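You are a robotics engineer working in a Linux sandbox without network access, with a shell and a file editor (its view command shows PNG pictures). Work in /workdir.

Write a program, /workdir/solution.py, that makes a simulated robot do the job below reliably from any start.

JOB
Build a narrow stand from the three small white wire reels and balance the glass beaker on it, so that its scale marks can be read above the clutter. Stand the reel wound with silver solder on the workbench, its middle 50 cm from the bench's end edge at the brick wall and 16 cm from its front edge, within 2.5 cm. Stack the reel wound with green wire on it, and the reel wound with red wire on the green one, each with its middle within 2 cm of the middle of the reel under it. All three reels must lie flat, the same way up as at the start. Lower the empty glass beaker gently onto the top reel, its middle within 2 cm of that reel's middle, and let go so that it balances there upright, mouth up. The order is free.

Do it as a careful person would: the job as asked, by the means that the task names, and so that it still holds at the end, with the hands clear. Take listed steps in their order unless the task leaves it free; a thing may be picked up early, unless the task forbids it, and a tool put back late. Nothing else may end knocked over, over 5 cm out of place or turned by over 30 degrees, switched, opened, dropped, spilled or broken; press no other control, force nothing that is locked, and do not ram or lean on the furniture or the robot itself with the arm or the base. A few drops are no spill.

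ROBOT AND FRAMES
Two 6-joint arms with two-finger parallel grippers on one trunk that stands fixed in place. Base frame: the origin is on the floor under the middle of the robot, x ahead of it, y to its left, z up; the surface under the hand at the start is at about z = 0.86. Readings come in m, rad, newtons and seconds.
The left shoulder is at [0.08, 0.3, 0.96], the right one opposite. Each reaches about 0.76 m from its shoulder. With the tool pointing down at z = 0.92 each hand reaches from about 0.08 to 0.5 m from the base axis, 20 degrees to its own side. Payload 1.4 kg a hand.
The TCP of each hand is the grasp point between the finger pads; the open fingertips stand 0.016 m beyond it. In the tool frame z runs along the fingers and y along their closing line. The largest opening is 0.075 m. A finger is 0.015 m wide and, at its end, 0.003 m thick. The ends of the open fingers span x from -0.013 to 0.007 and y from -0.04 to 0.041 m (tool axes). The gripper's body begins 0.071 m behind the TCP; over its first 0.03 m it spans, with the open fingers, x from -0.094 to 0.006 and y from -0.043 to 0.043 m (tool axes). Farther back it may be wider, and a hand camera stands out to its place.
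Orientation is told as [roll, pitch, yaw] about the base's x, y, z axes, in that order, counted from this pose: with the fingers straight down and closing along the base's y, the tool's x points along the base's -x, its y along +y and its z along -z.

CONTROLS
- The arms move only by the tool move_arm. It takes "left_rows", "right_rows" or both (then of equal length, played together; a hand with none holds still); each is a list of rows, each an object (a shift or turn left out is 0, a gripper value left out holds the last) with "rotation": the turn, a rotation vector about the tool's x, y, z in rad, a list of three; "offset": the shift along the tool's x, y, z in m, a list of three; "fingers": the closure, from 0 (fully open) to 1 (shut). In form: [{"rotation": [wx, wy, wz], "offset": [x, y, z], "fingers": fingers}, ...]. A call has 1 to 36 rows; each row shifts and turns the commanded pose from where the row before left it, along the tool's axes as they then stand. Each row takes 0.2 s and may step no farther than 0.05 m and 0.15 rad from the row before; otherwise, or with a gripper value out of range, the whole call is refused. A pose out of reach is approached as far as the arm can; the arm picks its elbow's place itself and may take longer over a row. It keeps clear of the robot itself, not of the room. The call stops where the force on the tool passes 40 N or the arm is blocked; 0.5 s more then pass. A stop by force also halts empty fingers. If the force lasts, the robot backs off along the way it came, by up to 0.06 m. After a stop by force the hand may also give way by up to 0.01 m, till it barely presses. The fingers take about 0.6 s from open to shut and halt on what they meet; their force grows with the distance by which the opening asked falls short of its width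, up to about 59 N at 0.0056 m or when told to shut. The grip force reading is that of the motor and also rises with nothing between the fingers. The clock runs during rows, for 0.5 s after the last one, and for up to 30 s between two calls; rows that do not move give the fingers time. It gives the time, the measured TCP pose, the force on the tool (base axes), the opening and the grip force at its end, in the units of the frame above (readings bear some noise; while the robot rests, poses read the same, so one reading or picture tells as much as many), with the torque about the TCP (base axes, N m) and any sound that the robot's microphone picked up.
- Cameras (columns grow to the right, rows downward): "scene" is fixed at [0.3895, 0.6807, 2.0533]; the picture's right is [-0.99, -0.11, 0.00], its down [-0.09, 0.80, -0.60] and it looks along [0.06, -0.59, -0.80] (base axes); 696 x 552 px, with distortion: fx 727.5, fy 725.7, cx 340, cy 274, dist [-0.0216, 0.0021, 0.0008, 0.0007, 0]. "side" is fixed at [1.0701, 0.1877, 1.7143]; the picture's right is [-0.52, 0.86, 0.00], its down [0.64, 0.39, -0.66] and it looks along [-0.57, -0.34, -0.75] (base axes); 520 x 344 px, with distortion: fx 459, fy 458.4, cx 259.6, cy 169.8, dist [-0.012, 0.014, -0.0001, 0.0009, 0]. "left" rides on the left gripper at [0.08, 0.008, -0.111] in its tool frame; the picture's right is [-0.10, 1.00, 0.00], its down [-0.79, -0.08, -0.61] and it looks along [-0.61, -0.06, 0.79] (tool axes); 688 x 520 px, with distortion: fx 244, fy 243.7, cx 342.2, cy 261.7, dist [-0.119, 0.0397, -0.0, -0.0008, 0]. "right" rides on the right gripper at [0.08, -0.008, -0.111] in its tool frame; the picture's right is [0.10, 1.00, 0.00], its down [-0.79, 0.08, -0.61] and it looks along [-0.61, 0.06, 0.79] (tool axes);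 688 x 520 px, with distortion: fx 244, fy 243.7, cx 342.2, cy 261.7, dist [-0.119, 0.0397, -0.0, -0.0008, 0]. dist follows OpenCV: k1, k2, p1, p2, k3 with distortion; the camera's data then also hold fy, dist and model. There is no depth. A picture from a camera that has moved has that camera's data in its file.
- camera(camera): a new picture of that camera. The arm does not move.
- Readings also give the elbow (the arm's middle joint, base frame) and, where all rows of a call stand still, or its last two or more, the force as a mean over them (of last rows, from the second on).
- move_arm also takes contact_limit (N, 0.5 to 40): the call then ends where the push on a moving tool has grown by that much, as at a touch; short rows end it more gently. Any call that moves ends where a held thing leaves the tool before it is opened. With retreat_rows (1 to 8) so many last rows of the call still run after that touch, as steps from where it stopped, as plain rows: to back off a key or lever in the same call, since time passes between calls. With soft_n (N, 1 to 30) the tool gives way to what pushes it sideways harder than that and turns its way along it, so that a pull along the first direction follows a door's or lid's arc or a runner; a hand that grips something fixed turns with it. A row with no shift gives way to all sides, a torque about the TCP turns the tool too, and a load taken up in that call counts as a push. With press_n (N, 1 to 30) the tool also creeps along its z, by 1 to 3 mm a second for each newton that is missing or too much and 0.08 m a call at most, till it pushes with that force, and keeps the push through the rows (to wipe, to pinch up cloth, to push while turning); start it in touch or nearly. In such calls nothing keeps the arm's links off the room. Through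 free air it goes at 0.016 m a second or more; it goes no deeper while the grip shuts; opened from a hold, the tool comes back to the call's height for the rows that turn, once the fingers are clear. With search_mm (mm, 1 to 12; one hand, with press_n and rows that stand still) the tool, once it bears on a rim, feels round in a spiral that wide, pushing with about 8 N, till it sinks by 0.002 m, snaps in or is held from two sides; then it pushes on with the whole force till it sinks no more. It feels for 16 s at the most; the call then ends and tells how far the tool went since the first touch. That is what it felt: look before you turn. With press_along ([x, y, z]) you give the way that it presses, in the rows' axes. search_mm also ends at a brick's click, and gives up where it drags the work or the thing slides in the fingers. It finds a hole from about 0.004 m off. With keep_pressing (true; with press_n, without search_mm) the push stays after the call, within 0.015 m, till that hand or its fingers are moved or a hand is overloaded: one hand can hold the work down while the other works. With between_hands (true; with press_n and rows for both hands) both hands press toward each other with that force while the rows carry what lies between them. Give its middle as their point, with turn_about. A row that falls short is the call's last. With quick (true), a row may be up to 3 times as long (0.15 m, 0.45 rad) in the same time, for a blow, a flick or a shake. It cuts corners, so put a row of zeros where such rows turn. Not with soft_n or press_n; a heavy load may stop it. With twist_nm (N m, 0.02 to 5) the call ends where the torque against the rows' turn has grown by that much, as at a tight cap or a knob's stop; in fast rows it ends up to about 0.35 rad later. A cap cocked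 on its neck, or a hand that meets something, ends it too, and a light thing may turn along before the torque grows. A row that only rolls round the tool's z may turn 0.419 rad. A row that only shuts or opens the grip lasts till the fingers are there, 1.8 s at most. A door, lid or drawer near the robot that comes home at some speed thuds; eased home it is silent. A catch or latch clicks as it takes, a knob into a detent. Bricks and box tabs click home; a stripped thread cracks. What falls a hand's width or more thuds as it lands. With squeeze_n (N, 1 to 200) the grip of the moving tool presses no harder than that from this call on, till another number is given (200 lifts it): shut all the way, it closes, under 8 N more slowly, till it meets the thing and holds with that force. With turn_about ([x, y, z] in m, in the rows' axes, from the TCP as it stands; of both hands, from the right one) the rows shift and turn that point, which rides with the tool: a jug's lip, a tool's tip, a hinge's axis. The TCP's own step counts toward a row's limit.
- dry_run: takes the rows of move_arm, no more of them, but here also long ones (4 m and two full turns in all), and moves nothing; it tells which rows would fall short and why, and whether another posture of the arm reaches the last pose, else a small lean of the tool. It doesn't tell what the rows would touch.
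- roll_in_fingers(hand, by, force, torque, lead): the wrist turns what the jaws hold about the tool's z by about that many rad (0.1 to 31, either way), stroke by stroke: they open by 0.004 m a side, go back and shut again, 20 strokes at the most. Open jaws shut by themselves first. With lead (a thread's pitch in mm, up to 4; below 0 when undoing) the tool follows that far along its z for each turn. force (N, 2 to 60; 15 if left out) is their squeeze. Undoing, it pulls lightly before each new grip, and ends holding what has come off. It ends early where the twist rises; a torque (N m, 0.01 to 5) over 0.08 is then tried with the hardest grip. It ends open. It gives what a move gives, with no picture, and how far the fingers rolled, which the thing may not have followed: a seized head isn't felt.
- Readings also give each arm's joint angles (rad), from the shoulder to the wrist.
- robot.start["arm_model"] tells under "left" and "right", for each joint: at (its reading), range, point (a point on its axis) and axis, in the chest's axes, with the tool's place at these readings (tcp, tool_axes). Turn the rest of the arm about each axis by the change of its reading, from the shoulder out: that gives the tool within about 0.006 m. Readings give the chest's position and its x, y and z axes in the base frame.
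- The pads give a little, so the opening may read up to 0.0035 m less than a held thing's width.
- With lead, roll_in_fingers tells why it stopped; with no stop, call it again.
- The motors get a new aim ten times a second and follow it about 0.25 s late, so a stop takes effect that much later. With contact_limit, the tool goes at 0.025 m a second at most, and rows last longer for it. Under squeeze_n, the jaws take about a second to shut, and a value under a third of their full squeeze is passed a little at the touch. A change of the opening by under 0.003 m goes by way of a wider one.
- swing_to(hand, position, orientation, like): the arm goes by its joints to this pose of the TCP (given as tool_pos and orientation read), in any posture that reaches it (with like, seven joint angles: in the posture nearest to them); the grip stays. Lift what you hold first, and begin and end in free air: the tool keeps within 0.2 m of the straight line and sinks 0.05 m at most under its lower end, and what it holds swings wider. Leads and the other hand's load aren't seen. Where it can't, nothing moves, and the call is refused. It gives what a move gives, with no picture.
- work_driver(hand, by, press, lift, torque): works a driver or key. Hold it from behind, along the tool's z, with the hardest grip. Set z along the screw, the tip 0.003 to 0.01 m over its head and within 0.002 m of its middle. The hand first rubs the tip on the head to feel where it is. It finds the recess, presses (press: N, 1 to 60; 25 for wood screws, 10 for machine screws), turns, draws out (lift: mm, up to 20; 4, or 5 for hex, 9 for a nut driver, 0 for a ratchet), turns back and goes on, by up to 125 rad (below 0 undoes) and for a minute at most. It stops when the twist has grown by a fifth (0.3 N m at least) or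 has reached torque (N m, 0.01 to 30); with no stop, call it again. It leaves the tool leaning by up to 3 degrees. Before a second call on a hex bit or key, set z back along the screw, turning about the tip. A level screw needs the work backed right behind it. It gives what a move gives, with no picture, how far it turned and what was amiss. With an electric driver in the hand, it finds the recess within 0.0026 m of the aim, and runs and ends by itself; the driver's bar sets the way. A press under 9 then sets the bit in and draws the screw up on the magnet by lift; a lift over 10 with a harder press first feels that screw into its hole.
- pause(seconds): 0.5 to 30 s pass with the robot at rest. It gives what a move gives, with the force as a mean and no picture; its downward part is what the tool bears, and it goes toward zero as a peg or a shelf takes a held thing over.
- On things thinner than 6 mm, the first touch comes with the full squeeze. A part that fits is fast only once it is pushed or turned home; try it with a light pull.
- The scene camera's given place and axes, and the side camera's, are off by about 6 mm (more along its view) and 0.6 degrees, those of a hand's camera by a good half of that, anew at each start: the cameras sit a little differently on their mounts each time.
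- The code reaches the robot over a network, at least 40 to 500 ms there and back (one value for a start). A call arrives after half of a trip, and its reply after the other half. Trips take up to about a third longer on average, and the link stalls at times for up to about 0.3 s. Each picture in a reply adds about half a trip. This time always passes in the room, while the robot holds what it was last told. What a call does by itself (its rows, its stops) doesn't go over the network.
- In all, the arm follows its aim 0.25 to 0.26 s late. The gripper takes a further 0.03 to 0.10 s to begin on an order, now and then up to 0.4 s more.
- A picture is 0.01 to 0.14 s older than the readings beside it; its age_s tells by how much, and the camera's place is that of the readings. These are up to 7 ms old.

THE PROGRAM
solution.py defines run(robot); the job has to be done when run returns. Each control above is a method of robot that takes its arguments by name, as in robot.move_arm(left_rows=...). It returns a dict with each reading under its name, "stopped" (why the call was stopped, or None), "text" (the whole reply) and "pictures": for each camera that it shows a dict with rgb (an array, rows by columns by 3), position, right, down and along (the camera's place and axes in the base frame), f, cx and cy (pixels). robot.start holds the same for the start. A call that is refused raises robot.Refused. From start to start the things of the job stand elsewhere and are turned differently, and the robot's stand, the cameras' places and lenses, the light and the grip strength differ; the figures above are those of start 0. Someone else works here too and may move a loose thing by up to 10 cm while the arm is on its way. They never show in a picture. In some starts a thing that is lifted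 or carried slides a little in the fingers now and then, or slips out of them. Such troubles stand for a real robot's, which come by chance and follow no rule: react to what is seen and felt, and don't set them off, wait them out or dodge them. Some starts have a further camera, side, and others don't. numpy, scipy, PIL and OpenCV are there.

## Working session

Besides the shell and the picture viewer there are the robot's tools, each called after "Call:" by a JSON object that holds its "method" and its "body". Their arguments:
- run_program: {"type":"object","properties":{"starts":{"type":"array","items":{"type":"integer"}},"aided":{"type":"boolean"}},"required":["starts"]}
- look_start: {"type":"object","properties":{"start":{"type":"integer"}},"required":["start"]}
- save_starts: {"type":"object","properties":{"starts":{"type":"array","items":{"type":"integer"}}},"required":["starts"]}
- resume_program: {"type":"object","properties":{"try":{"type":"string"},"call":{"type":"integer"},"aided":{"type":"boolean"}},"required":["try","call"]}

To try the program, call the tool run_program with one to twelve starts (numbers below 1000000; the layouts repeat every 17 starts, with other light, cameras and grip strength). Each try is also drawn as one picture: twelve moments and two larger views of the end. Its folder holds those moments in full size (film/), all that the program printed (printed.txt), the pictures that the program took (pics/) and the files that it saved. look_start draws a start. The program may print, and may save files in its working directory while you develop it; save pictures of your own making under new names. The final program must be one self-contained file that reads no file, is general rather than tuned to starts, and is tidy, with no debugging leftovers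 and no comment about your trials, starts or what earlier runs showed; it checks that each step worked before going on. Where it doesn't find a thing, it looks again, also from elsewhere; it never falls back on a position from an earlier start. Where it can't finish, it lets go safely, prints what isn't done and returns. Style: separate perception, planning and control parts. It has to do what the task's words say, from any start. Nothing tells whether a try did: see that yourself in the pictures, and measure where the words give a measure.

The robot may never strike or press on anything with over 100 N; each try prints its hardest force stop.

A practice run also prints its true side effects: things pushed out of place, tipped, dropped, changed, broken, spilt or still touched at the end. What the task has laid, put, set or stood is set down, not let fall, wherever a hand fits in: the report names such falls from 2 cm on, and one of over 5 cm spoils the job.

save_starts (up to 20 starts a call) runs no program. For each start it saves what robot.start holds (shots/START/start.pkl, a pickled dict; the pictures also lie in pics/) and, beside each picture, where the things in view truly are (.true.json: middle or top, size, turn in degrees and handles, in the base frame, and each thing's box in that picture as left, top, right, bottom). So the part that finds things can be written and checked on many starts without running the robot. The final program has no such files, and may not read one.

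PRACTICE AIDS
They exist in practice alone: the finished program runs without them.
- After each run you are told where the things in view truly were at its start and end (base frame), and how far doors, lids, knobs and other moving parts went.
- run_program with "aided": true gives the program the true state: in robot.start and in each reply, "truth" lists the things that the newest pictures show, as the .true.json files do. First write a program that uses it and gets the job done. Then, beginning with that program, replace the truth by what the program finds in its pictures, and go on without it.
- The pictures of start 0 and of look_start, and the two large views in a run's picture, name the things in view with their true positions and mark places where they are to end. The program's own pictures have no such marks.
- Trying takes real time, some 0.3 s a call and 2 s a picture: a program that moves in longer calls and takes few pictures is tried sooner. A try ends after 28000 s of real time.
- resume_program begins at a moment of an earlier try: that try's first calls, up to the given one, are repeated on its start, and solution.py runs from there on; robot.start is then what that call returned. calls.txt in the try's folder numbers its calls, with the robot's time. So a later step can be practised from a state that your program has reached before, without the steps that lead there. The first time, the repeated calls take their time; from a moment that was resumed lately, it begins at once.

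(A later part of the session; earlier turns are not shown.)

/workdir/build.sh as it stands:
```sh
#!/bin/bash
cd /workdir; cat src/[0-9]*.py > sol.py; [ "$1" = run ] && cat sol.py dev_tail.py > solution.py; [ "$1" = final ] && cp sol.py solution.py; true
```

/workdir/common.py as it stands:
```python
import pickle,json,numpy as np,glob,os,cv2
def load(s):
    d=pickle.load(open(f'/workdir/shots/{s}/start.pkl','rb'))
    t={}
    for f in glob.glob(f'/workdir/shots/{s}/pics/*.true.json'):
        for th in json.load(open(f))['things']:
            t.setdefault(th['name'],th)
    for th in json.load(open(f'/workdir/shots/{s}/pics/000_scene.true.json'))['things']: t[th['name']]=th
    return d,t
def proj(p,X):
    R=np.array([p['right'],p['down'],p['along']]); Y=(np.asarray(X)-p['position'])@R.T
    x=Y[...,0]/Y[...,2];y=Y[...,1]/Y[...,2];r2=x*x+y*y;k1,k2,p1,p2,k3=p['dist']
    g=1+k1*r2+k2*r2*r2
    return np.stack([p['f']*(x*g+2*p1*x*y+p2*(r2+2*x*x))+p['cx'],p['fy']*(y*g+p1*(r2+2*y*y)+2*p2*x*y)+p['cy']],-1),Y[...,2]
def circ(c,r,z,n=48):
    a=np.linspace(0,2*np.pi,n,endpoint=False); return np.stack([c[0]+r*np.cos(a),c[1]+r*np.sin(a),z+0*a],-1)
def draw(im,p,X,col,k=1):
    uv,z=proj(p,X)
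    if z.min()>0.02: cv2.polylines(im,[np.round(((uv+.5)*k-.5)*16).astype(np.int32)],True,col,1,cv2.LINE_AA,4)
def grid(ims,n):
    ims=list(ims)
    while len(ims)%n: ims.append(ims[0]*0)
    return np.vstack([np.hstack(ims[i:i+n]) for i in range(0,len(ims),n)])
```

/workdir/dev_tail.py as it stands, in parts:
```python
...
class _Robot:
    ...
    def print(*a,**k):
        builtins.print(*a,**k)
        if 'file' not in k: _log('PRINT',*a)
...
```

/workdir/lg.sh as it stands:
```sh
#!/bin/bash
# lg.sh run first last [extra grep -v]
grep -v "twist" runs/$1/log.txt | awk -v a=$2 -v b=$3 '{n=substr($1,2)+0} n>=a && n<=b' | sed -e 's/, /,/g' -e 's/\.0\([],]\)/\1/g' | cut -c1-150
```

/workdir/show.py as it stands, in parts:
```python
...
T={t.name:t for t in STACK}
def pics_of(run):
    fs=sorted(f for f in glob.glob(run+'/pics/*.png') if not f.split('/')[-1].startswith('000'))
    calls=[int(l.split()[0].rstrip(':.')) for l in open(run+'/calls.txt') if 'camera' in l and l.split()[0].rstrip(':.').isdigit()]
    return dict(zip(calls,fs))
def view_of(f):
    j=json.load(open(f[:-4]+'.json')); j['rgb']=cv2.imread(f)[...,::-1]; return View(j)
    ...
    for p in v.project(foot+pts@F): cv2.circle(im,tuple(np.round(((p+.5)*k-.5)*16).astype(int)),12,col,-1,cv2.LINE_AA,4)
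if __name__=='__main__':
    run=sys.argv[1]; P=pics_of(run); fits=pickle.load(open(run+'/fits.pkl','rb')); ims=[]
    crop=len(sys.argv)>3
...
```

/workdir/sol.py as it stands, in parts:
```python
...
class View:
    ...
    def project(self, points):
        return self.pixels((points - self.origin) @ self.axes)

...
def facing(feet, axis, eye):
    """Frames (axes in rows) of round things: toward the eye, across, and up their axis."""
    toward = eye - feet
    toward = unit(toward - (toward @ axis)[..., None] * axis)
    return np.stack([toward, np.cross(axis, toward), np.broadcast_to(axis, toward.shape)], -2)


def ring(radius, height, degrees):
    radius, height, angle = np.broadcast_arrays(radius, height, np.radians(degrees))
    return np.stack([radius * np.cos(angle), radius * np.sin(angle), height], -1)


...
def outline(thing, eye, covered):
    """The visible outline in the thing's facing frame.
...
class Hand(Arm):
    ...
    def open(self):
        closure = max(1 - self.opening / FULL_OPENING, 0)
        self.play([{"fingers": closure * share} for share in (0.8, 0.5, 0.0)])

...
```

```bash
cd /workdir; grep -E "PLAN|MAP|GOAL|PRINT|>search|nospot|lens" runs/010_start3/log.txt | cut -c1-260; echo; ./lg.sh 010_start3 0 200 | grep -v " mv " | head -70
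```

```text
[8 11]    lens None
[10 13]    lens None
[12 15]    lens None
[14 18]    lens None
[18 24]    lens None
[20 26]    lens [2.9, -1.2, 1.5]
[20 26] >search solder reel
[22 31] >search green reel
[24 36] >search red reel
[27 43] >search beaker
[32 53] MAP 0 [('bea', [-3.9, -1.8]), ('red', [-2.0, -2.1]), ('gre', [-2.7, -0.8]), ('sol', [-2.6, -0.7])] off [[4.0, -4.2, -0.1], [-10.8, -2.8, 10.6]] miss []
[32 53] GOAL [548.9, -148.5, 860.0] [[549.0, -146.9], [548.8, -150.1]] true [ 0.55 -0.15]
[32 53] PLAN solder reel right 33.0 [0.0, 0.0] [591.4, -329.7, 860.0] [548.9, -148.5, 860.0] 0.21
[41 70] PRINT Looking again: the solder reel is no longer where it was.
[44 72] >search solder reel
[74 122]    nospot scene solder reel
[74 122]    nospot side solder reel
[74 122] MAP 0 [('bea', [-4.0, -1.8]), ('red', [-2.0, -2.1]), ('gre', [-2.7, -0.9]), ('sol', [98.4, -183.3])] off [[4.0, -4.2, -0.1], [-10.8, -2.8, 19.5]] miss []
[74 122] PRINT Stopped: no hand can bring the solder reel to its place. Not in place: solder reel, green reel, red reel, beaker.

[0 0] >overview
[8 11]    lens None
[10 13]    lens None
[12 15]    lens None
[14 18]    lens None
[18 24]    lens None
[20 26]    lens [2.9,-1.2,1.5]
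[20 26] >search solder reel
[22 31]    fit sol m0.46 d [-2.7,0.6,3] ax [-5.2,-0.7] err [-96.9,11.1,15] z 0.0 tilt 0 
[22 31]    fit sol m0.70 d [21.2,0.3,-8.9] ax [-3.5,-2] err [-4.1,1.9,15.1] z 0.0 tilt 0 
[22 31]    fit sol m0.19 d [-26.8,-4.6,18.6] ax [1,1.1] err [-4.1,29.9,6.6] z 0.0 tilt 0 
[22 31] >search green reel
[24 36]    fit gre m0.85 d [-11,1.9,6.6] ax [2.9,-1.6] err [-0.4,-2.8,-5.4] z 0.0 tilt 0 
[24 36]    fit gre m0.63 d [18.6,-8.4,-12.7] ax [-0.5,-2.7] err [-15.8,-1.1,11.3] z 0.0 tilt 0 
[24 36]    fit gre m0.33 d [6.4,3.7,0.1] ax [2.8,-1.4] err [-22,-7,12.1] z 0.0 tilt 0 
[24 36] >search red reel
[27 43]    fit red m0.79 d [3.7,-0.5,-1.9] ax [2.3,1.4] err [-5,-10.7,-1.9] z 0.0 tilt 0 
[27 43]    fit red m0.41 d [4.4,-10.5,-8.2] ax [0.9,-1.7] err [-25.2,6.4,15.8] z 0.0 tilt 0 
[27 43]    fit red m0.28 d [17.5,-6.1,-11.6] ax [2.2,2.1] err [-21.2,-7.3,12.4] z 0.0 tilt 0 
[27 43] >search beaker
[29 48]    fit bea m0.39 d [-3.3,1,9.8] ax [-0.5,0.1] err [-3.6,0.8,-14.2] z 0.0 tilt 0 
[29 48]    fit bea m0.33 d [10.2,-4.4,-1.3] ax [-3.3,2.1] err [-20.1,-64.7,-1.3] z 0.0 tilt 0 
[29 48]    fit bea m0.63 d [-4.2,1.2,3.4] ax [0.2,0.2] err [-4.5,0.9,3.4] z 0.0 tilt 0 
[29 48] >overview
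[32 53] MAP 0 [('bea',[-3.9,-1.8]),('red',[-2,-2.1]),('gre',[-2.7,-0.8]),('sol',[-2.6,-0.7])] off [[4,-4.2,-0.1],[-10.8,-2.8,10.6]] miss []
[32 53] GOAL [548.9,-148.5,860] [[549,-146.9],[548.8,-150.1]] true [ 0.55 -0.15]
[32 53] PLAN solder reel right 33.0 [0,0] [591.4,-329.7,860] [548.9,-148.5,860] 0.21
[34 61]    fit sol m0.49 d [6,1.4,-2.1] ax [7.3,2.8] err [-37.5,-11.2,32.5] z 0.0 tilt 0 
[34 61]    fit sol m0.19 d [-10.5,-1.4,6.2] ax [0.7,-0.2] err [12,19,-7.2] z 0.0 tilt 0 
[34 61]    fit sol m0.20 d [7.1,0,-1.3] ax [1.6,0] err [-42.4,-27.5,33.3] z 0.0 tilt 0 
[34 61] >close_in
[36 64]    fit sol m0.57 d [17.1,1.5,-4.5] ax [-12.3,1.4] err [-2.2,-2.7,37.2] z 0.0 tilt 0 
[38 66]    fit sol m0.66 d [15,1.9,-20.2] ax [-0,-2.6] err [-12.6,2.1,10] z 0.0 tilt 0 
[38 66] >put_back
[38 66] >withdraw
[41 70] PRINT Looking again: the solder reel is no longer where it was.
[41 70] >review
[41 70] >overview
[44 72] >search solder reel
[46 77]    fit sol m0.92 d [8.6,1.8,-13.9] ax [5.1,-1.2] err [-97.8,6.8,-3.3] z 0.0 tilt 0 
[46 77]    fit sol m0.44 d [16.7,2.5,-11] ax [1.2,0.2] err [-32.7,-7.5,11.6] z 0.0 tilt 0 
[46 77]    fit sol m0.27 d [-13.2,3,21.2] ax [-2.5,1.1] err [-104.6,-1,19.8] z 0.0 tilt 0 
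[49 83]    fit sol m0.32 d [-27.7,14.4,24.4] ax [0.8,-1] err [65.9,408.1,0.3] z 0.0 tilt 0 
[49 83]    fit sol m0.30 d [-8.2,-1.6,7.7] ax [-3.8,2.4] err [151.3,443.1,19.6] z 0.0 tilt 0 
[49 83]    fit sol m0.26 d [-6.6,7.3,0.9] ax [-0.5,-2.1] err [111,320,0.8] z 0.0 tilt 0 
[52 88]    fit sol m0.48 d [12.8,-1.4,-1.9] ax [-2.7,-0.3] err [-45,-18.2,8.7] z 0.0 tilt 0 
[52 88]    fit sol m0.38 d [13,-0.6,-9.8] ax [-3.3,-0.7] err [-146.8,-5.4,24.8] z 0.0 tilt 0 
[52 88]    fit sol m0.31 d [5.4,-3.5,-3.8] ax [-1.6,-0.3] err [-235.4,-68.3,18.8] z 0.0 tilt 0 
[54 91]    fit sol m0.43 d [17.3,1.1,-13.6] ax [-3.6,1.1] err [-51,-9.1,9] z 0.0 tilt 0 
[54 91]    fit sol m0.15 d [7.7,-2.3,-16.1] ax [-1.8,1.2] err [-87.6,-36.5,-29.5] z 0.0 tilt 0 
[54 91]    fit sol m0.27 d [8.2,-0,-8.9] ax [-1.3,2] err [-36.1,-28.3,-10.3] z 0.0 tilt 0 
[56 94]    fit sol m0.68 d [48.4,-8.6,-29.6] ax [-1,3.5] err [-15.4,-19.4,-31.1] z 0.0 tilt 0 
[56 94]    fit sol m0.30 d [-0.6,2.4,7.7] ax [1.1,-3.4] err [-160.5,0.6,30.3] z 0.0 tilt 0 
[56 94]    fit sol m0.13 d [0.6,1.7,-1.2] ax [0.2,0.1] err [-177.2,-27.1,33.4] z 0.0 tilt 0 
[58 96]    fit sol m0.41 d [-0,2.5,-0.7] ax [1.4,-2.7] err [-61.2,2.4,21.9] z 0.0 tilt 0 
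[58 96]    fit sol m0.18 d [-11.1,-6,9.6] ax [1.2,0.8] err [-27.3,29.9,-3.8] z 0.0 tilt 0 
[58 96]    fit sol m0.27 d [-1.7,5.4,1.9] ax [-0.8,-0] err [-44.9,-12.7,0.5] z 0.0 tilt 0 
[60 99]    fit sol m0.48 d [11.4,2.6,-8.2] ax [4.2,3.6] err [-127.5,309.8,26.4] z 0.0 tilt 0 
[60 99]    fit sol m0.21 d [1.3,-4.3,3.8] ax [0.8,0] err [-212.5,143.9,-9.6] z 0.0 tilt 0 
[60 99]    fit sol m0.20 d [16.8,3.5,-27.6] ax [-1.1,0.1] err [-197,160.6,-41] z 0.0 tilt 0 
[62 102]    fit sol m0.86 d [42.9,34.4,-39.1] ax [4.4,-1.9] err [-73.6,374.5,-4.5] z 0.0 tilt 0 
[62 102]    fit sol m0.38 d [39.4,31.4,-32.7] ax [2,1.3] err [-56.2,383.4,1.9] z 0.0 tilt 0 
[62 102]    fit sol m0.15 d [22.6,15.7,-13.3] ax [-2.6,0.1] err [-79,322.7,21.3] z 0.0 tilt 0 
[65 108]    fit sol m0.83 d [31.6,-15.4,-19.3] ax [-0.1,0.7] err [-68.3,365.3,4.6] z 0.0 tilt 0 
[65 108]    fit sol m0.19 d [-3.1,9.8,9.3] ax [0.2,0.8] err [-187.1,435.5,-14.9] z 0.0 tilt 0 
[65 108]    fit sol m0.15 d [-0.8,-5.2,-7.8] ax [0,-0.5] err [-208.8,291.5,-7.9] z 0.0 tilt 0 
[67 111]    fit sol m0.18 d [6,3.6,-4.9] ax [0.3,-0.4] err [-178,603.4,-29] z 0.0 tilt 0 
[67 111]    fit sol m0.17 d [12.9,0.8,-17.1] ax [-0.8,-1.1] err [-168.1,591.6,-41.2] z 0.0 tilt 0 
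[67 111]    fit sol m0.16 d [2.9,4.2,-0.9] ax [1.4,0.3] err [-181.1,582.9,-25] z 0.0 tilt 0 
[69 114]    fit sol m0.21 d [-3,1.4,0.4] ax [0.8,0.1] err [-232,664.1,24.3] z 0.0 tilt 0 
```

```bash
cd /workdir; grep -E "PLAN|MAP|GOAL|PRINT|nospot|lens" runs/010_start16/log.txt | cut -c1-260 | head -14; ls runs/010_start16 runs/010_start3
```

```text
[8 12]    lens [2.2, -0.7, -1.5]
[11 17]    lens [-4.8, 4.7, 1.5]
[24 48] MAP 0 [('bea', [7.1, -2.1]), ('red', [6.9, -0.8]), ('gre', [7.3, -1.0]), ('sol', [7.4, -1.0])] off [[5.8, 1.4, -15.7], [3.8, -3.2, -0.4]] miss []
[24 48] GOAL [558.1, -150.2, 860.0] [[559.0, -143.9], [557.1, -156.5]] true [ 0.55 -0.15]
[24 48] PLAN solder reel right 33.0 [0.0, 0.0] [604.4, -325.0, 860.0] [558.1, -150.2, 860.0] 0.23
[75 122] MAP 1 [('bea', [7.1, -2.1]), ('red', [6.8, -0.8]), ('gre', [7.3, -1.0]), ('sol', [7.1, -0.5])] off [[5.8, 1.4, -15.7], [-1.9, 3.2, -2.2]] miss [3.1]
[75 122] PLAN green reel right 40.0 [0.0, 0.0] [501.3, -296.0, 860.0] [561.1, -150.5, 888.0] 0.97
[120 183] MAP 2 [('bea', [7.1, -2.1]), ('red', [6.8, -0.9]), ('gre', [7.1, -1.1]), ('sol', [6.1, -0.5])] off [[5.8, 1.4, -15.7], [-1.5, 2.3, -2.9]] miss [2.1, 5.2]
[120 183] PLAN beaker left 58.0 [0.0, 0.0] [542.1, 0.9, 860.0] [642.1, 120.9, 860.0] 0.27
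[129 206] PRINT Looking again: the beaker is no longer where it was.
[135 216] MAP 2 [('bea', [7.0, -2.1]), ('red', [6.8, -0.8]), ('gre', [7.1, -1.1]), ('sol', [6.2, -0.5])] off [[0.8, 1.5, -9.7], [-1.5, 2.3, -2.9]] miss [2.1, 5.2]
[135 216] PLAN beaker left 58.0 [0.0, 0.0] [542.0, 0.9, 860.0] [642.0, 120.9, 860.0] 0.27
[145 238] PRINT Looking again: the beaker is no longer where it was.
[151 250] MAP 2 [('bea', [7.1, -2.1]), ('red', [6.8, -0.8]), ('gre', [7.1, -1.1]), ('sol', [6.2, -0.5])] off [[0.8, 2.2, -9.1], [-1.5, 2.3, -2.9]] miss [2.1, 5.2]
runs/010_start16:
calls.txt
film
film.png
fits.pkl
log.txt
pics
printed.txt
solution.py

runs/010_start3:
calls.txt
film
film.png
fits.pkl
log.txt
pics
printed.txt
solution.py
```

```bash
cd /workdir; export OMP_NUM_THREADS=1 OPENBLAS_NUM_THREADS=1; ./build.sh; python show.py runs/010_start3 "[22,34,38,46]"
```

```text
(no output)
```

View /workdir/pics/show.png

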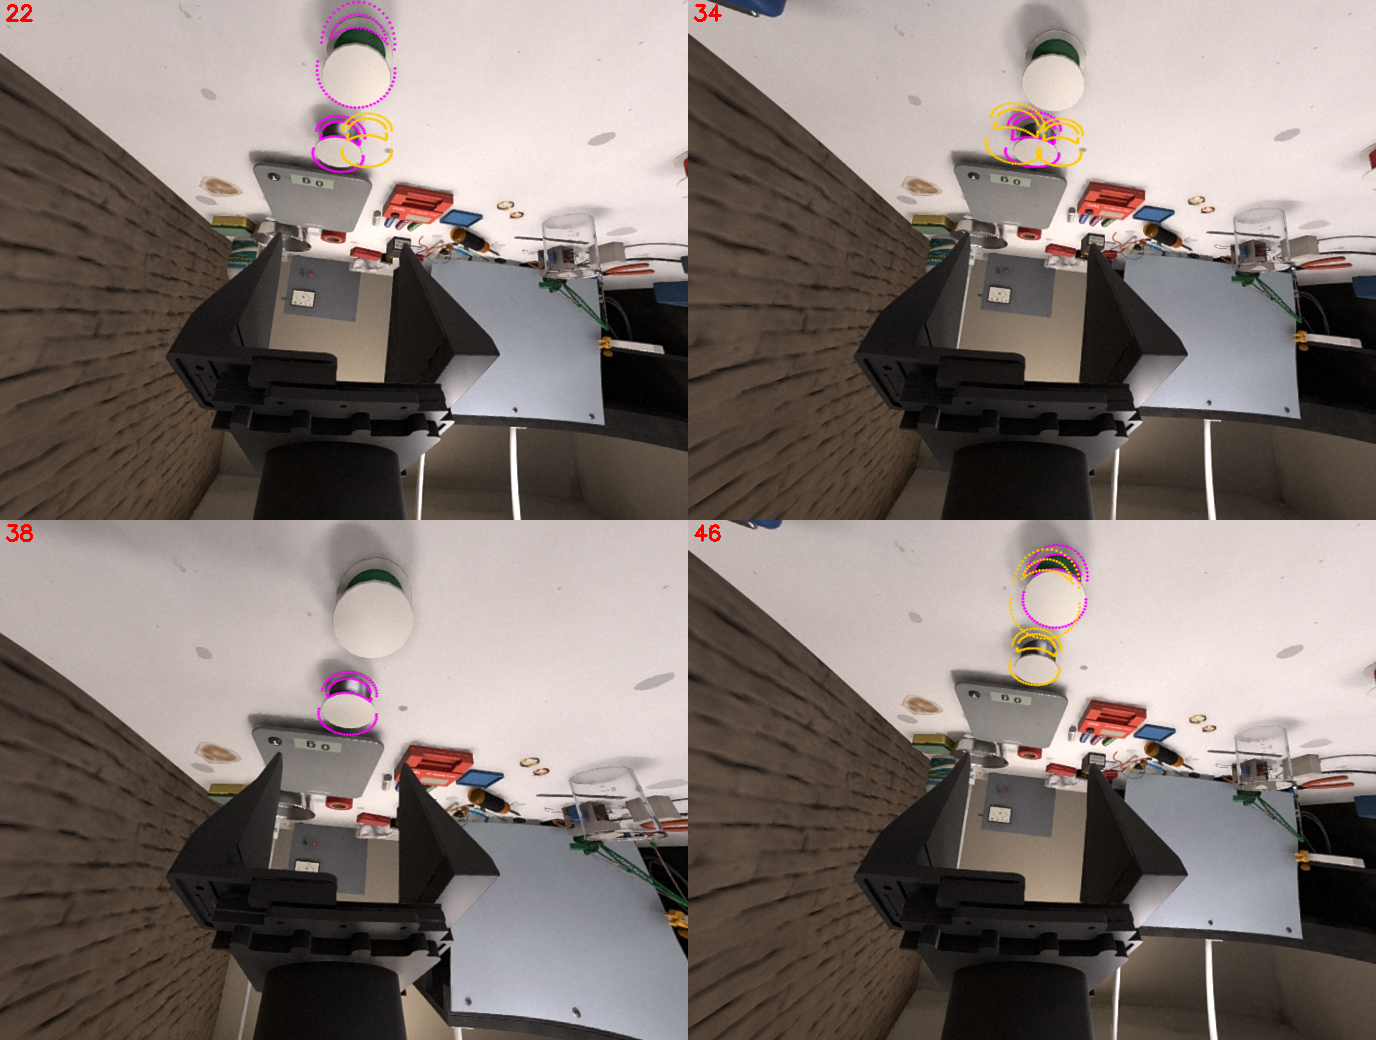

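```bash
cd /workdir; export OMP_NUM_THREADS=1 OPENBLAS_NUM_THREADS=1; python - <<'E'
from common import *
for s in range(0,19):
    d,t=load(s)
    print(s,[(k[:3],t[k]['size'],[round(x,2) for x in t[k]['centre'][:2]]) for k in ('solder reel','green wire reel','red wire reel','lab beaker') if k in t])
E
python show.py runs/010_start3 "[22,34,36,38,46,52,54,56]" crop
```

```text
0 [('sol', [0.052, 0.052, 0.028], [0.59, -0.26]), ('gre', [0.052, 0.052, 0.028], [0.51, -0.27]), ('red', [0.052, 0.052, 0.028], [0.53, 0.09]), ('lab', [0.075, 0.071, 0.095], [0.63, 0.14])]
1 [('sol', [0.052, 0.052, 0.028], [0.6, -0.22]), ('gre', [0.052, 0.052, 0.028], [0.53, -0.24]), ('red', [0.052, 0.052, 0.028], [0.53, 0.17]), ('lab', [0.075, 0.071, 0.095], [0.5, 0.06])]
2 [('sol', [0.052, 0.052, 0.028], [0.63, -0.23]), ('gre', [0.052, 0.052, 0.028], [0.54, -0.21]), ('red', [0.052, 0.052, 0.028], [0.56, 0.09]), ('lab', [0.075, 0.071, 0.095], [0.66, 0.16])]
3 [('sol', [0.052, 0.052, 0.028], [0.59, -0.33]), ('gre', [0.052, 0.052, 0.028], [0.5, -0.32]), ('red', [0.052, 0.052, 0.028], [0.53, 0.04]), ('lab', [0.075, 0.071, 0.095], [0.69, 0.07])]
4 [('sol', [0.052, 0.052, 0.028], [0.64, -0.29]), ('gre', [0.052, 0.052, 0.028], [0.54, -0.29]), ('red', [0.052, 0.052, 0.028], [0.54, 0.04]), ('lab', [0.075, 0.071, 0.095], [0.71, 0.12])]
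5 [('sol', [0.052, 0.052, 0.028], [0.6, -0.23]), ('gre', [0.052, 0.052, 0.028], [0.5, -0.25]), ('red', [0.052, 0.052, 0.028], [0.48, 0.05]), ('lab', [0.075, 0.071, 0.095], [0.54, 0.16])]
6 [('sol', [0.052, 0.052, 0.028], [0.64, -0.2]), ('gre', [0.052, 0.052, 0.028], [0.55, -0.22]), ('red', [0.052, 0.052, 0.028], [0.55, 0.11]), ('lab', [0.075, 0.071, 0.095], [0.6, 0.26])]
7 [('sol', [0.052, 0.052, 0.028], [0.56, -0.31]), ('gre', [0.052, 0.052, 0.028], [0.45, -0.3]), ('red', [0.052, 0.052, 0.028], [0.44, 0.07]), ('lab', [0.075, 0.071, 0.095], [0.55, -0.0])]
8 [('sol', [0.052, 0.052, 0.028], [0.65, -0.29]), ('gre', [0.052, 0.052, 0.028], [0.55, -0.27]), ('red', [0.052, 0.052, 0.028], [0.55, 0.08]), ('lab', [0.075, 0.071, 0.095], [0.59, 0.21])]
9 [('sol', [0.052, 0.052, 0.028], [0.58, -0.31]), ('gre', [0.052, 0.052, 0.028], [0.47, -0.31]), ('red', [0.052, 0.052, 0.028], [0.49, 0.02]), ('lab', [0.075, 0.071, 0.095], [0.6, 0.07])]
10 [('sol', [0.052, 0.052, 0.028], [0.66, -0.27]), ('gre', [0.052, 0.052, 0.028], [0.53, -0.28]), ('red', [0.052, 0.052, 0.028], [0.55, 0.12]), ('lab', [0.075, 0.071, 0.095], [0.69, 0.14])]
11 [('sol', [0.052, 0.052, 0.028], [0.6, -0.23]), ('gre', [0.052, 0.052, 0.028], [0.49, -0.23]), ('red', [0.052, 0.052, 0.028], [0.49, 0.12]), ('lab', [0.075, 0.071, 0.095], [0.61, 0.15])]
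12 [('sol', [0.052, 0.052, 0.028], [0.56, -0.24]), ('gre', [0.052, 0.052, 0.028], [0.47, -0.27]), ('red', [0.052, 0.052, 0.028], [0.47, 0.06]), ('lab', [0.075, 0.071, 0.095], [0.46, 0.17])]
13 [('sol', [0.052, 0.052, 0.028], [0.55, -0.27]), ('gre', [0.052, 0.052, 0.028], [0.42, -0.26]), ('red', [0.052, 0.052, 0.028], [0.45, 0.07]), ('lab', [0.075, 0.071, 0.095], [0.5, 0.16])]
14 [('sol', [0.052, 0.052, 0.028], [0.59, -0.28]), ('gre', [0.052, 0.052, 0.028], [0.49, -0.29]), ('red', [0.052, 0.052, 0.028], [0.47, 0.04]), ('lab', [0.075, 0.071, 0.095], [0.58, 0.01])]
15 [('sol', [0.052, 0.052, 0.028], [0.64, -0.19]), ('gre', [0.052, 0.052, 0.028], [0.55, -0.17]), ('red', [0.052, 0.052, 0.028], [0.57, 0.17]), ('lab', [0.075, 0.071, 0.095], [0.71, 0.23])]
16 [('sol', [0.052, 0.052, 0.028], [0.6, -0.32]), ('gre', [0.052, 0.052, 0.028], [0.49, -0.29]), ('red', [0.052, 0.052, 0.028], [0.51, 0.09]), ('lab', [0.075, 0.071, 0.095], [0.54, 0.0])]
17 [('sol', [0.052, 0.052, 0.028], [0.59, -0.26]), ('gre', [0.052, 0.052, 0.028], [0.51, -0.27]), ('red', [0.052, 0.052, 0.028], [0.53, 0.09]), ('lab', [0.075, 0.071, 0.095], [0.63, 0.14])]
18 [('sol', [0.052, 0.052, 0.028], [0.6, -0.22]), ('gre', [0.052, 0.052, 0.028], [0.53, -0.24]), ('red', [0.052, 0.052, 0.028], [0.53, 0.17]), ('lab', [0.075, 0.071, 0.095], [0.5, 0.06])]
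```

View /workdir/pics/show.png

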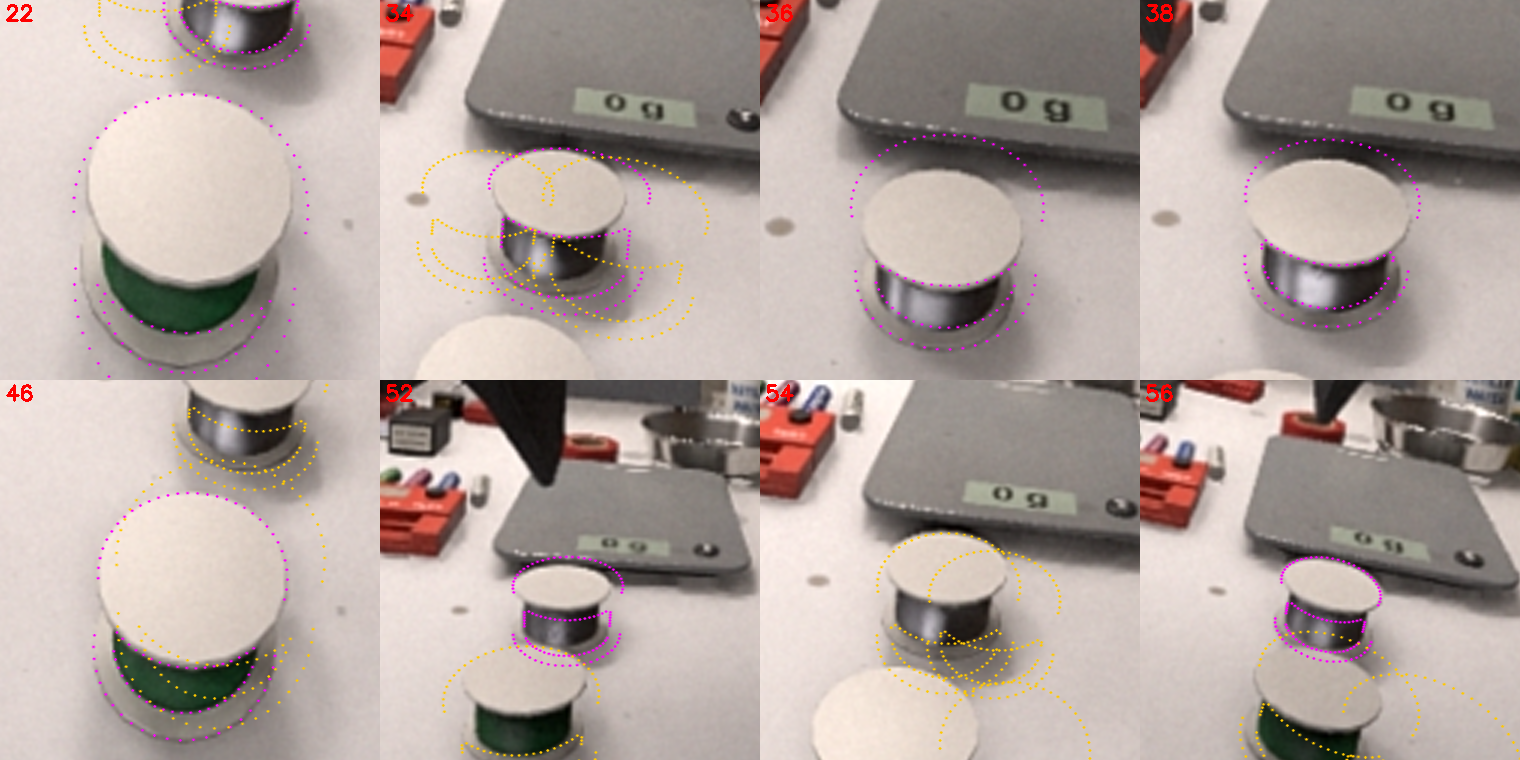

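```bash
cd /workdir; export OMP_NUM_THREADS=1 OPENBLAS_NUM_THREADS=1; ./lg.sh 010_start16 120 162 | grep -v " mv " | head -50; python show.py runs/010_start16 "[n for n in P if 120<n<146][:8]" crop
```

```text
[120 183] MAP 2 [('bea',[7.1,-2.1]),('red',[6.8,-0.9]),('gre',[7.1,-1.1]),('sol',[6.1,-0.5])] off [[5.8,1.4,-15.7],[-1.5,2.3,-2.9]] miss [2.1,5.2]
[120 183] PLAN beaker left 58.0 [0,0] [542.1,0.9,860] [642.1,120.9,860] 0.27
[122 194]    fit bea m0.65 d [-9.4,5.6,5.7] ax [0.6,-0.7] err [6.5,1.9,-10] z 0.0 tilt 0 
[122 194]    fit bea m0.43 d [-12.4,8.5,2.9] ax [-0.5,0.1] err [6.5,1.8,11.2] z 0.0 tilt 0 
[122 194]    fit bea m0.65 d [-3.4,2.6,17.7] ax [0.6,-0.7] err [6.5,1.9,-10.1] z 0.0 tilt 0 
[122 194] >close_in
[124 197]    fit bea m0.56 d [0.6,-1.6,-3.2] ax [-0.7,0.7] err [8.7,-1.6,-12] z 0.0 tilt 0 
[126 199]    fit bea m0.40 d [-1,0.4,1.6] ax [1.3,-0.8] err [6.3,0.3,-11.4] z 0.0 tilt 0 
[126 199]    fit bea m0.39 d [-7.5,5.5,11.9] ax [1.1,-1] err [12.8,-5.6,-13.1] z 0.0 tilt 0 
[126 199]    fit bea m0.23 d [8,2.2,-5.4] ax [-0.3,-0.3] err [7.2,0.1,-42.5] z 0.0 tilt 0 
[126 199]    fit bea m0.44 d [-8,5.8,7.1] ax [3.2,-2.4] err [12.3,-5.4,18.1] z 0.0 tilt 0 
[126 199] >put_back
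[126 199] >withdraw
[129 206] PRINT Looking again: the beaker is no longer where it was.
[129 206] >review
[129 206] >overview
[133 210] >search beaker
[135 216]    fit bea m0.42 d [-13.4,11.1,5.3] ax [3.4,-1.6] err [32.6,-25.6,-34.4] z 0.0 tilt 0 
[135 216]    fit bea m0.68 d [11.4,-4,-7] ax [0.5,-0.6] err [6.3,1.3,-10.8] z 0.0 tilt 0 
[135 216]    fit bea m0.40 d [-9.2,6.5,8.2] ax [-0.7,-0] err [45.8,-18.1,-31.5] z 0.0 tilt 0 
[135 216] MAP 2 [('bea',[7,-2.1]),('red',[6.8,-0.8]),('gre',[7.1,-1.1]),('sol',[6.2,-0.5])] off [[0.8,1.5,-9.7],[-1.5,2.3,-2.9]] miss [2.1,5.2]
[135 216] PLAN beaker left 58.0 [0,0] [542,0.9,860] [642,120.9,860] 0.27
[137 225]    fit bea m0.66 d [-0.5,0.8,0.6] ax [0.2,-0] err [7.4,0.2,-9.1] z 0.0 tilt 0 
[137 225]    fit bea m0.44 d [-9.8,7.1,-2.4] ax [-0.7,0.5] err [7,0.5,11.9] z 0.0 tilt 0 
[137 225]    fit bea m0.44 d [-4.6,1.9,10.3] ax [-2.8,2.5] err [9.3,-1.7,-23.4] z 0.0 tilt 0 
[137 225] >close_in
[139 228]    fit bea m0.58 d [1.5,-1.6,-3.8] ax [-0.9,0.7] err [9.3,-1.5,-12.7] z 0.0 tilt 0 
[142 232]    fit bea m0.41 d [6.1,-3.9,0.7] ax [1.3,-1] err [13.6,-4,-13.2] z 0.0 tilt 0 
[142 232]    fit bea m0.31 d [-12.1,9.2,9.7] ax [-0.3,0.1] err [8.4,1.1,-28.2] z 0.0 tilt 0 
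[142 232]    fit bea m0.40 d [-6.9,4.1,0.6] ax [1.2,-1] err [13.6,-4,-13.3] z 0.0 tilt 0 
[142 232]    fit bea m0.50 d [7.4,-0.9,-2] ax [-0.1,-0.3] err [30.9,-12,8.1] z 0.0 tilt 0 
[142 232] >put_back
[142 232] >withdraw
[145 238] PRINT Looking again: the beaker is no longer where it was.
[145 238] >review
[145 238] >overview
[149 243] >search beaker
[151 250]    fit bea m0.65 d [0.2,-0.4,-1] ax [0.9,-0.6] err [5.2,2,-10.7] z 0.0 tilt 0 
[151 250]    fit bea m0.43 d [-5.3,2.2,2] ax [-0.5,0.4] err [5.7,1.6,16.3] z 0.0 tilt 0 
[151 250]    fit bea m0.28 d [-16.1,8.8,2.9] ax [-0.2,2.3] err [39.9,-30.8,5.2] z 0.0 tilt 0 
[151 250] MAP 2 [('bea',[7.1,-2.1]),('red',[6.8,-0.8]),('gre',[7.1,-1.1]),('sol',[6.2,-0.5])] off [[0.8,2.2,-9.1],[-1.5,2.3,-2.9]] miss [2.1,5.2]
[151 250] PLAN beaker left 58.0 [0,0] [542.1,0.9,860] [642.1,120.9,860] 0.27
[153 258]    fit bea m0.65 d [0.1,-0,-0.1] ax [-0.1,-0.1] err [8,0.1,-9.1] z 0.0 tilt 0 
[153 258]    fit bea m0.44 d [-3.4,3.6,-0.9] ax [0.2,-0.9] err [7.4,0.7,14] z 0.0 tilt 0 
[153 258]    fit bea m0.41 d [-3.5,0.5,11.1] ax [-3.7,3.2] err [10.3,-2.4,-21.9] z 0.0 tilt 0 
[153 258] >close_in
[155 261]    fit bea m0.56 d [0.6,-1.1,-3.3] ax [-0.2,0.5] err [8.3,-1.3,-12.4] z 0.0 tilt 0 
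[157 264]    fit bea m0.41 d [4.4,-4.9,0.4] ax [1.2,-1.3] err [12.3,-5.3,-12.5] z 0.0 tilt 0 
[157 264]    fit bea m0.40 d [-8.5,6.1,0.4] ax [1.1,-1.2] err [12.3,-5.4,-12.5] z 0.0 tilt 0 
[157 264]    fit bea m0.34 d [-1.2,5.4,8.3] ax [1.8,-3.9] err [7.6,-0,-16.6] z 0.0 tilt 0 
```

View /workdir/pics/show.png

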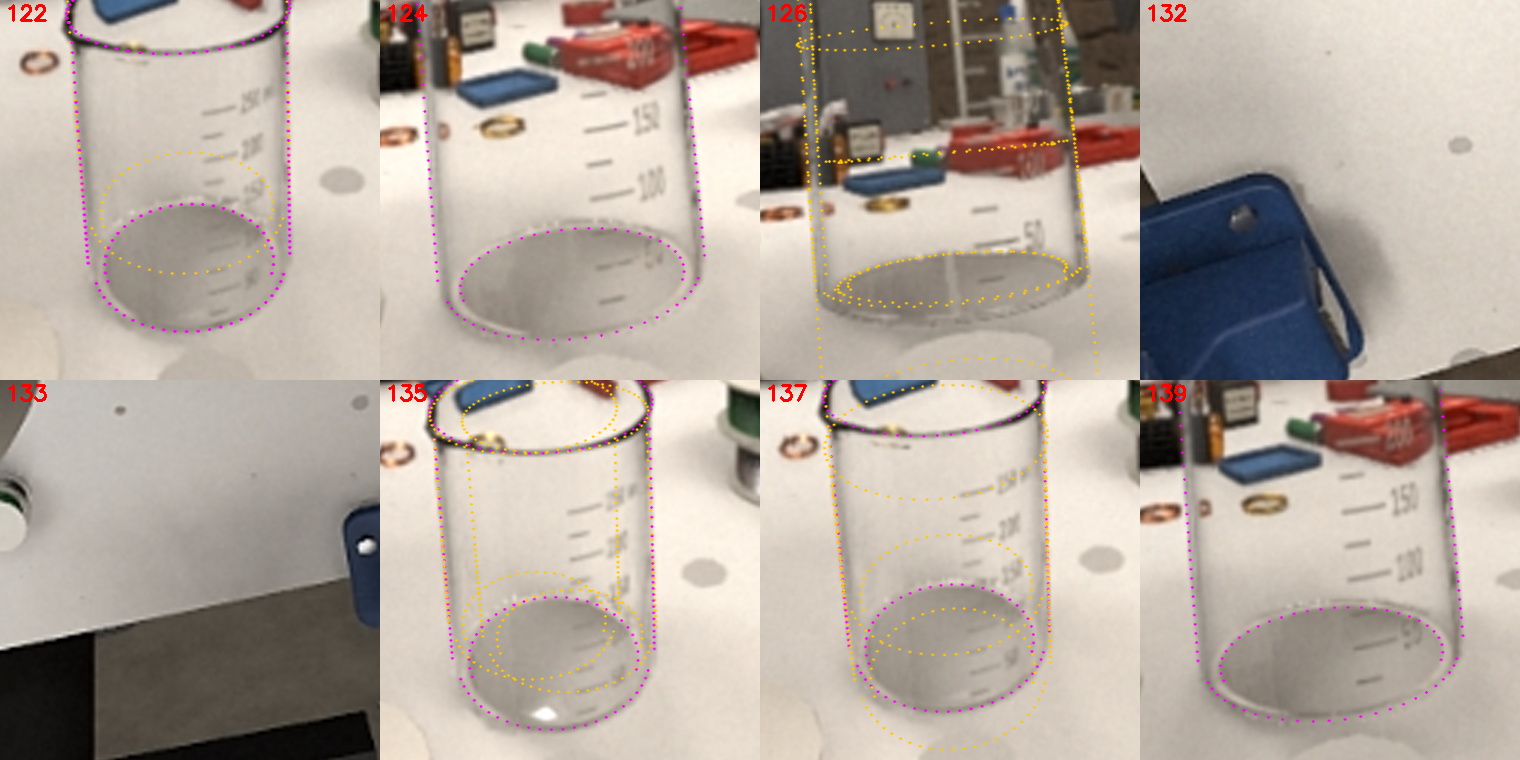

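```bash
cd /workdir; export OMP_NUM_THREADS=1 OPENBLAS_NUM_THREADS=1; ls runs; cat > gal.py <<'E'
from show import *
def crop(run,P,f,S=200,grow=1.25,ov=False):
    v=view_of(P[f[0]]); v.origin,v.axes=f[2],f[3]; th=T[f[4]]
    pts=v.project(f[9]+ring(th.radius,[[0],[th.height]],np.arange(0,360,20.)).reshape(-1,3))
    c=(pts.max(0)+pts.min(0))/2; h=np.ptp(pts,axis=0).max()*grow/2; k=S/2/h
    M=np.array([[-k,0,S/2+k*c[0]],[0,-k,S/2+k*c[1]]])
    im=cv2.warpAffine(cv2.imread(P[f[0]]),M,(S,S),flags=cv2.INTER_CUBIC)
    if ov:
        F=facing(f[9],f[10],v.origin); q=v.project(f[9]+outline(th,F@(v.origin-f[9]),f[8])[0]@F)@M[:,:2].T+M[:,2]
        for p in q[::2]: cv2.circle(im,tuple(np.round(p*16).astype(int)),10,(255,0,255),-1,cv2.LINE_AA,4)
    cv2.putText(im,'%s:%d %.2f'%(run.split('start')[-1],f[0],f[11]),(2,12),0,.42,(0,0,255),1); return im
if __name__=='__main__':
    ims=[]
    for run in sys.argv[1:]:
        run='runs/'+run; P=pics_of(run); fits=pickle.load(open(run+'/fits.pkl','rb')); best={}
        for f in fits:
            if f[4]=='beaker' and (f[0] not in best or f[11]>best[f[0]][11]): best[f[0]]=f
        L=list(best.values()); L=L[-15:]
        idx=np.round(np.linspace(0,len(L)-1,8)).astype(int)
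        ims+=[crop(run,P,L[i]) for i in idx]
    cv2.imwrite('pics/show.png',grid(ims,8))
E
python gal.py 008_start7 009_start1 009_start4 009_start10 009_start15 010_start12 010_start6
```

```text
003_start0
004_start0
005_start13
005_start2
005_start3
005_start7
005_start9
007_start7
008_start7
009_start1
009_start10
009_start12
009_start15
009_start4
009_start6
010_start12
010_start16
010_start3
010_start6
```

View /workdir/pics/show.png

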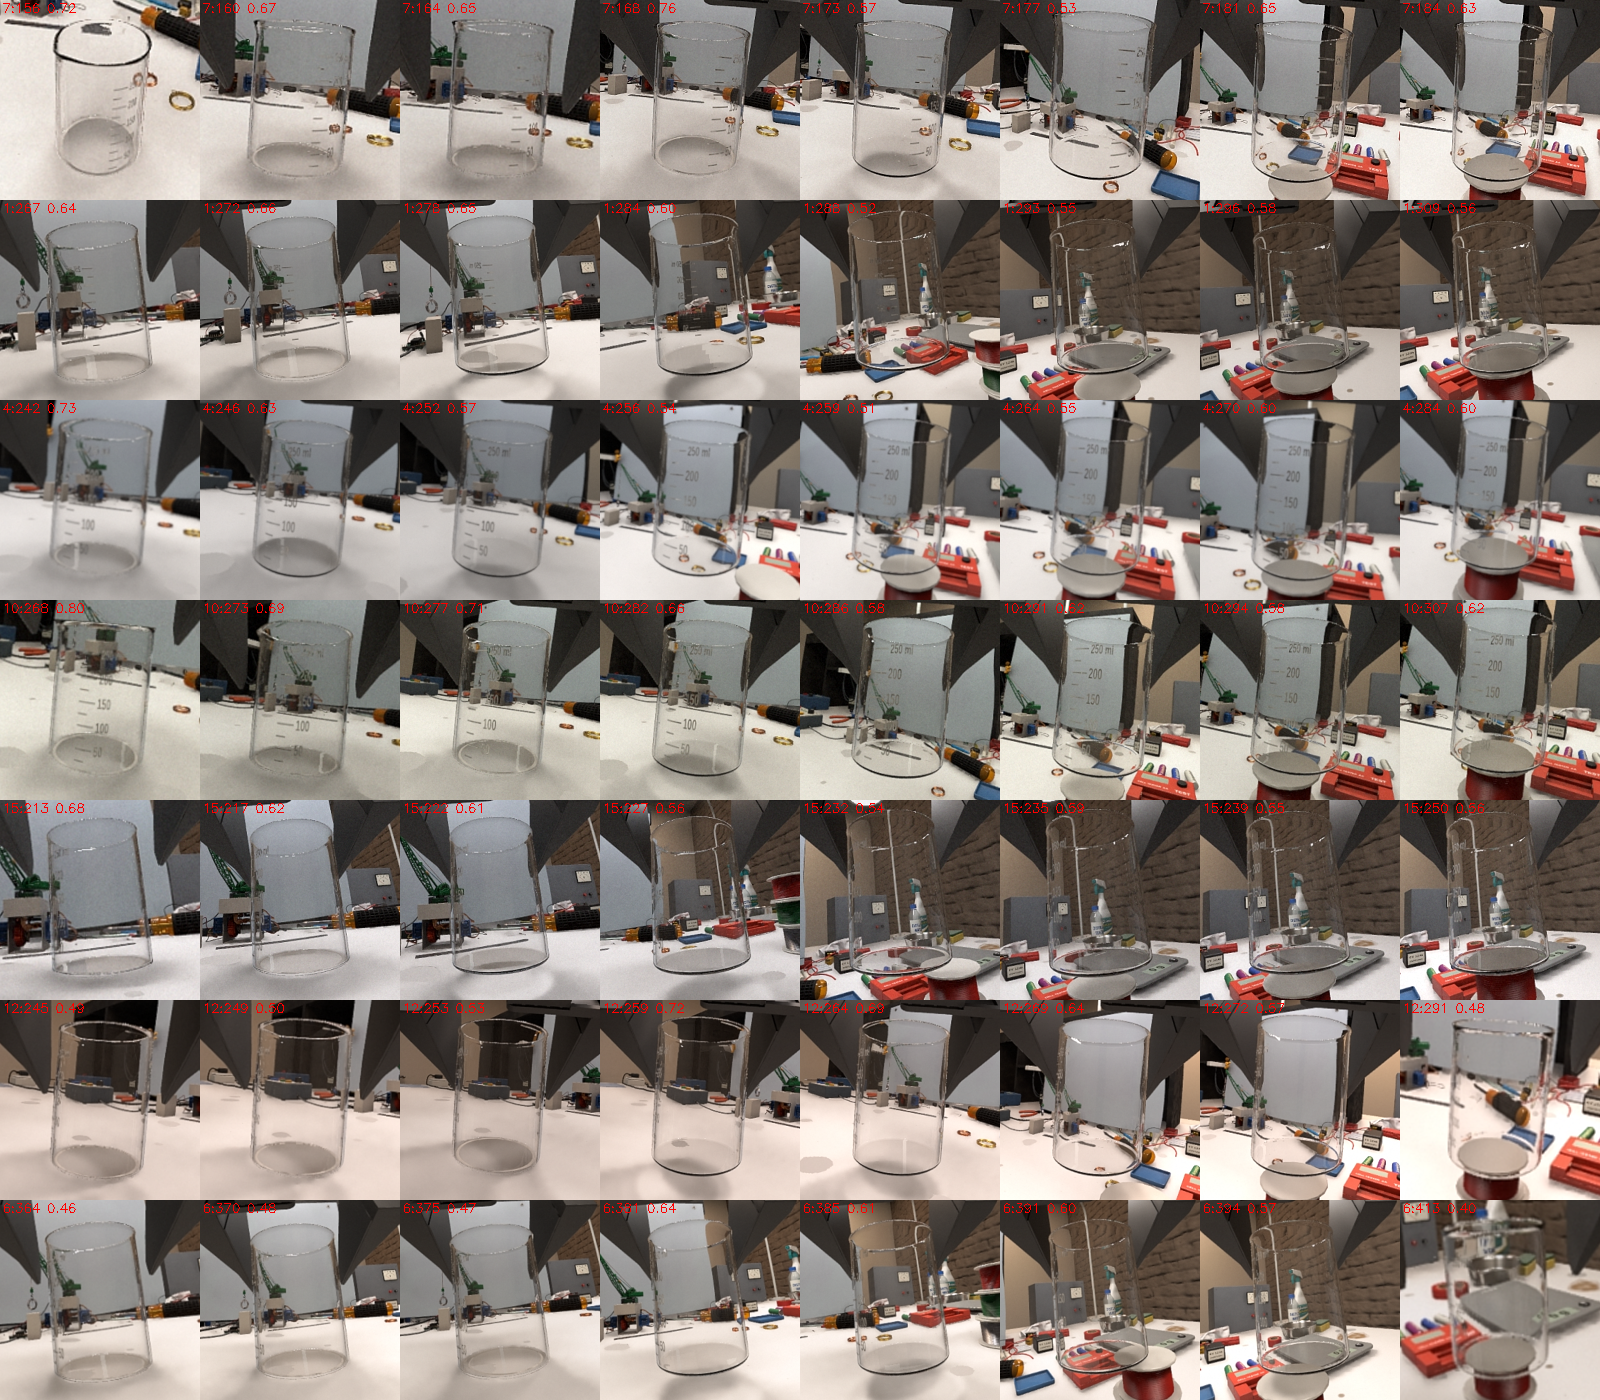

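```bash
cd /workdir; ls runs/010_start3/pics | head -30; cat runs/010_start3/pics/010*.json | head -c 1800; for r in runs/*; do echo $r $(ls $r/pics/*.png | wc -l); done
```

```text
000_left.json
000_left.png
000_right.json
000_right.png
000_scene.json
000_scene.png
000_side.json
000_side.png
006_scene.json
006_scene.png
007_side.json
007_side.png
009_left.json
009_left.png
011_left.json
011_left.png
014_left.json
014_left.png
016_left.json
016_left.png
021_right.json
021_right.png
023_right.json
023_right.png
026_right.json
026_right.png
028_right.json
028_right.png
032_left.json
032_left.png
runs/003_start0 17
runs/004_start0 56
runs/005_start13 39
runs/005_start2 39
runs/005_start3 39
runs/005_start7 39
runs/005_start9 39
runs/007_start7 14
runs/008_start7 71
runs/009_start1 103
runs/009_start10 94
runs/009_start12 23
runs/009_start15 87
runs/009_start4 96
runs/009_start6 57
runs/010_start12 101
runs/010_start16 151
runs/010_start3 36
runs/010_start6 128cat: 'runs/010_start3/pics/010*.json': No such file or directory
```

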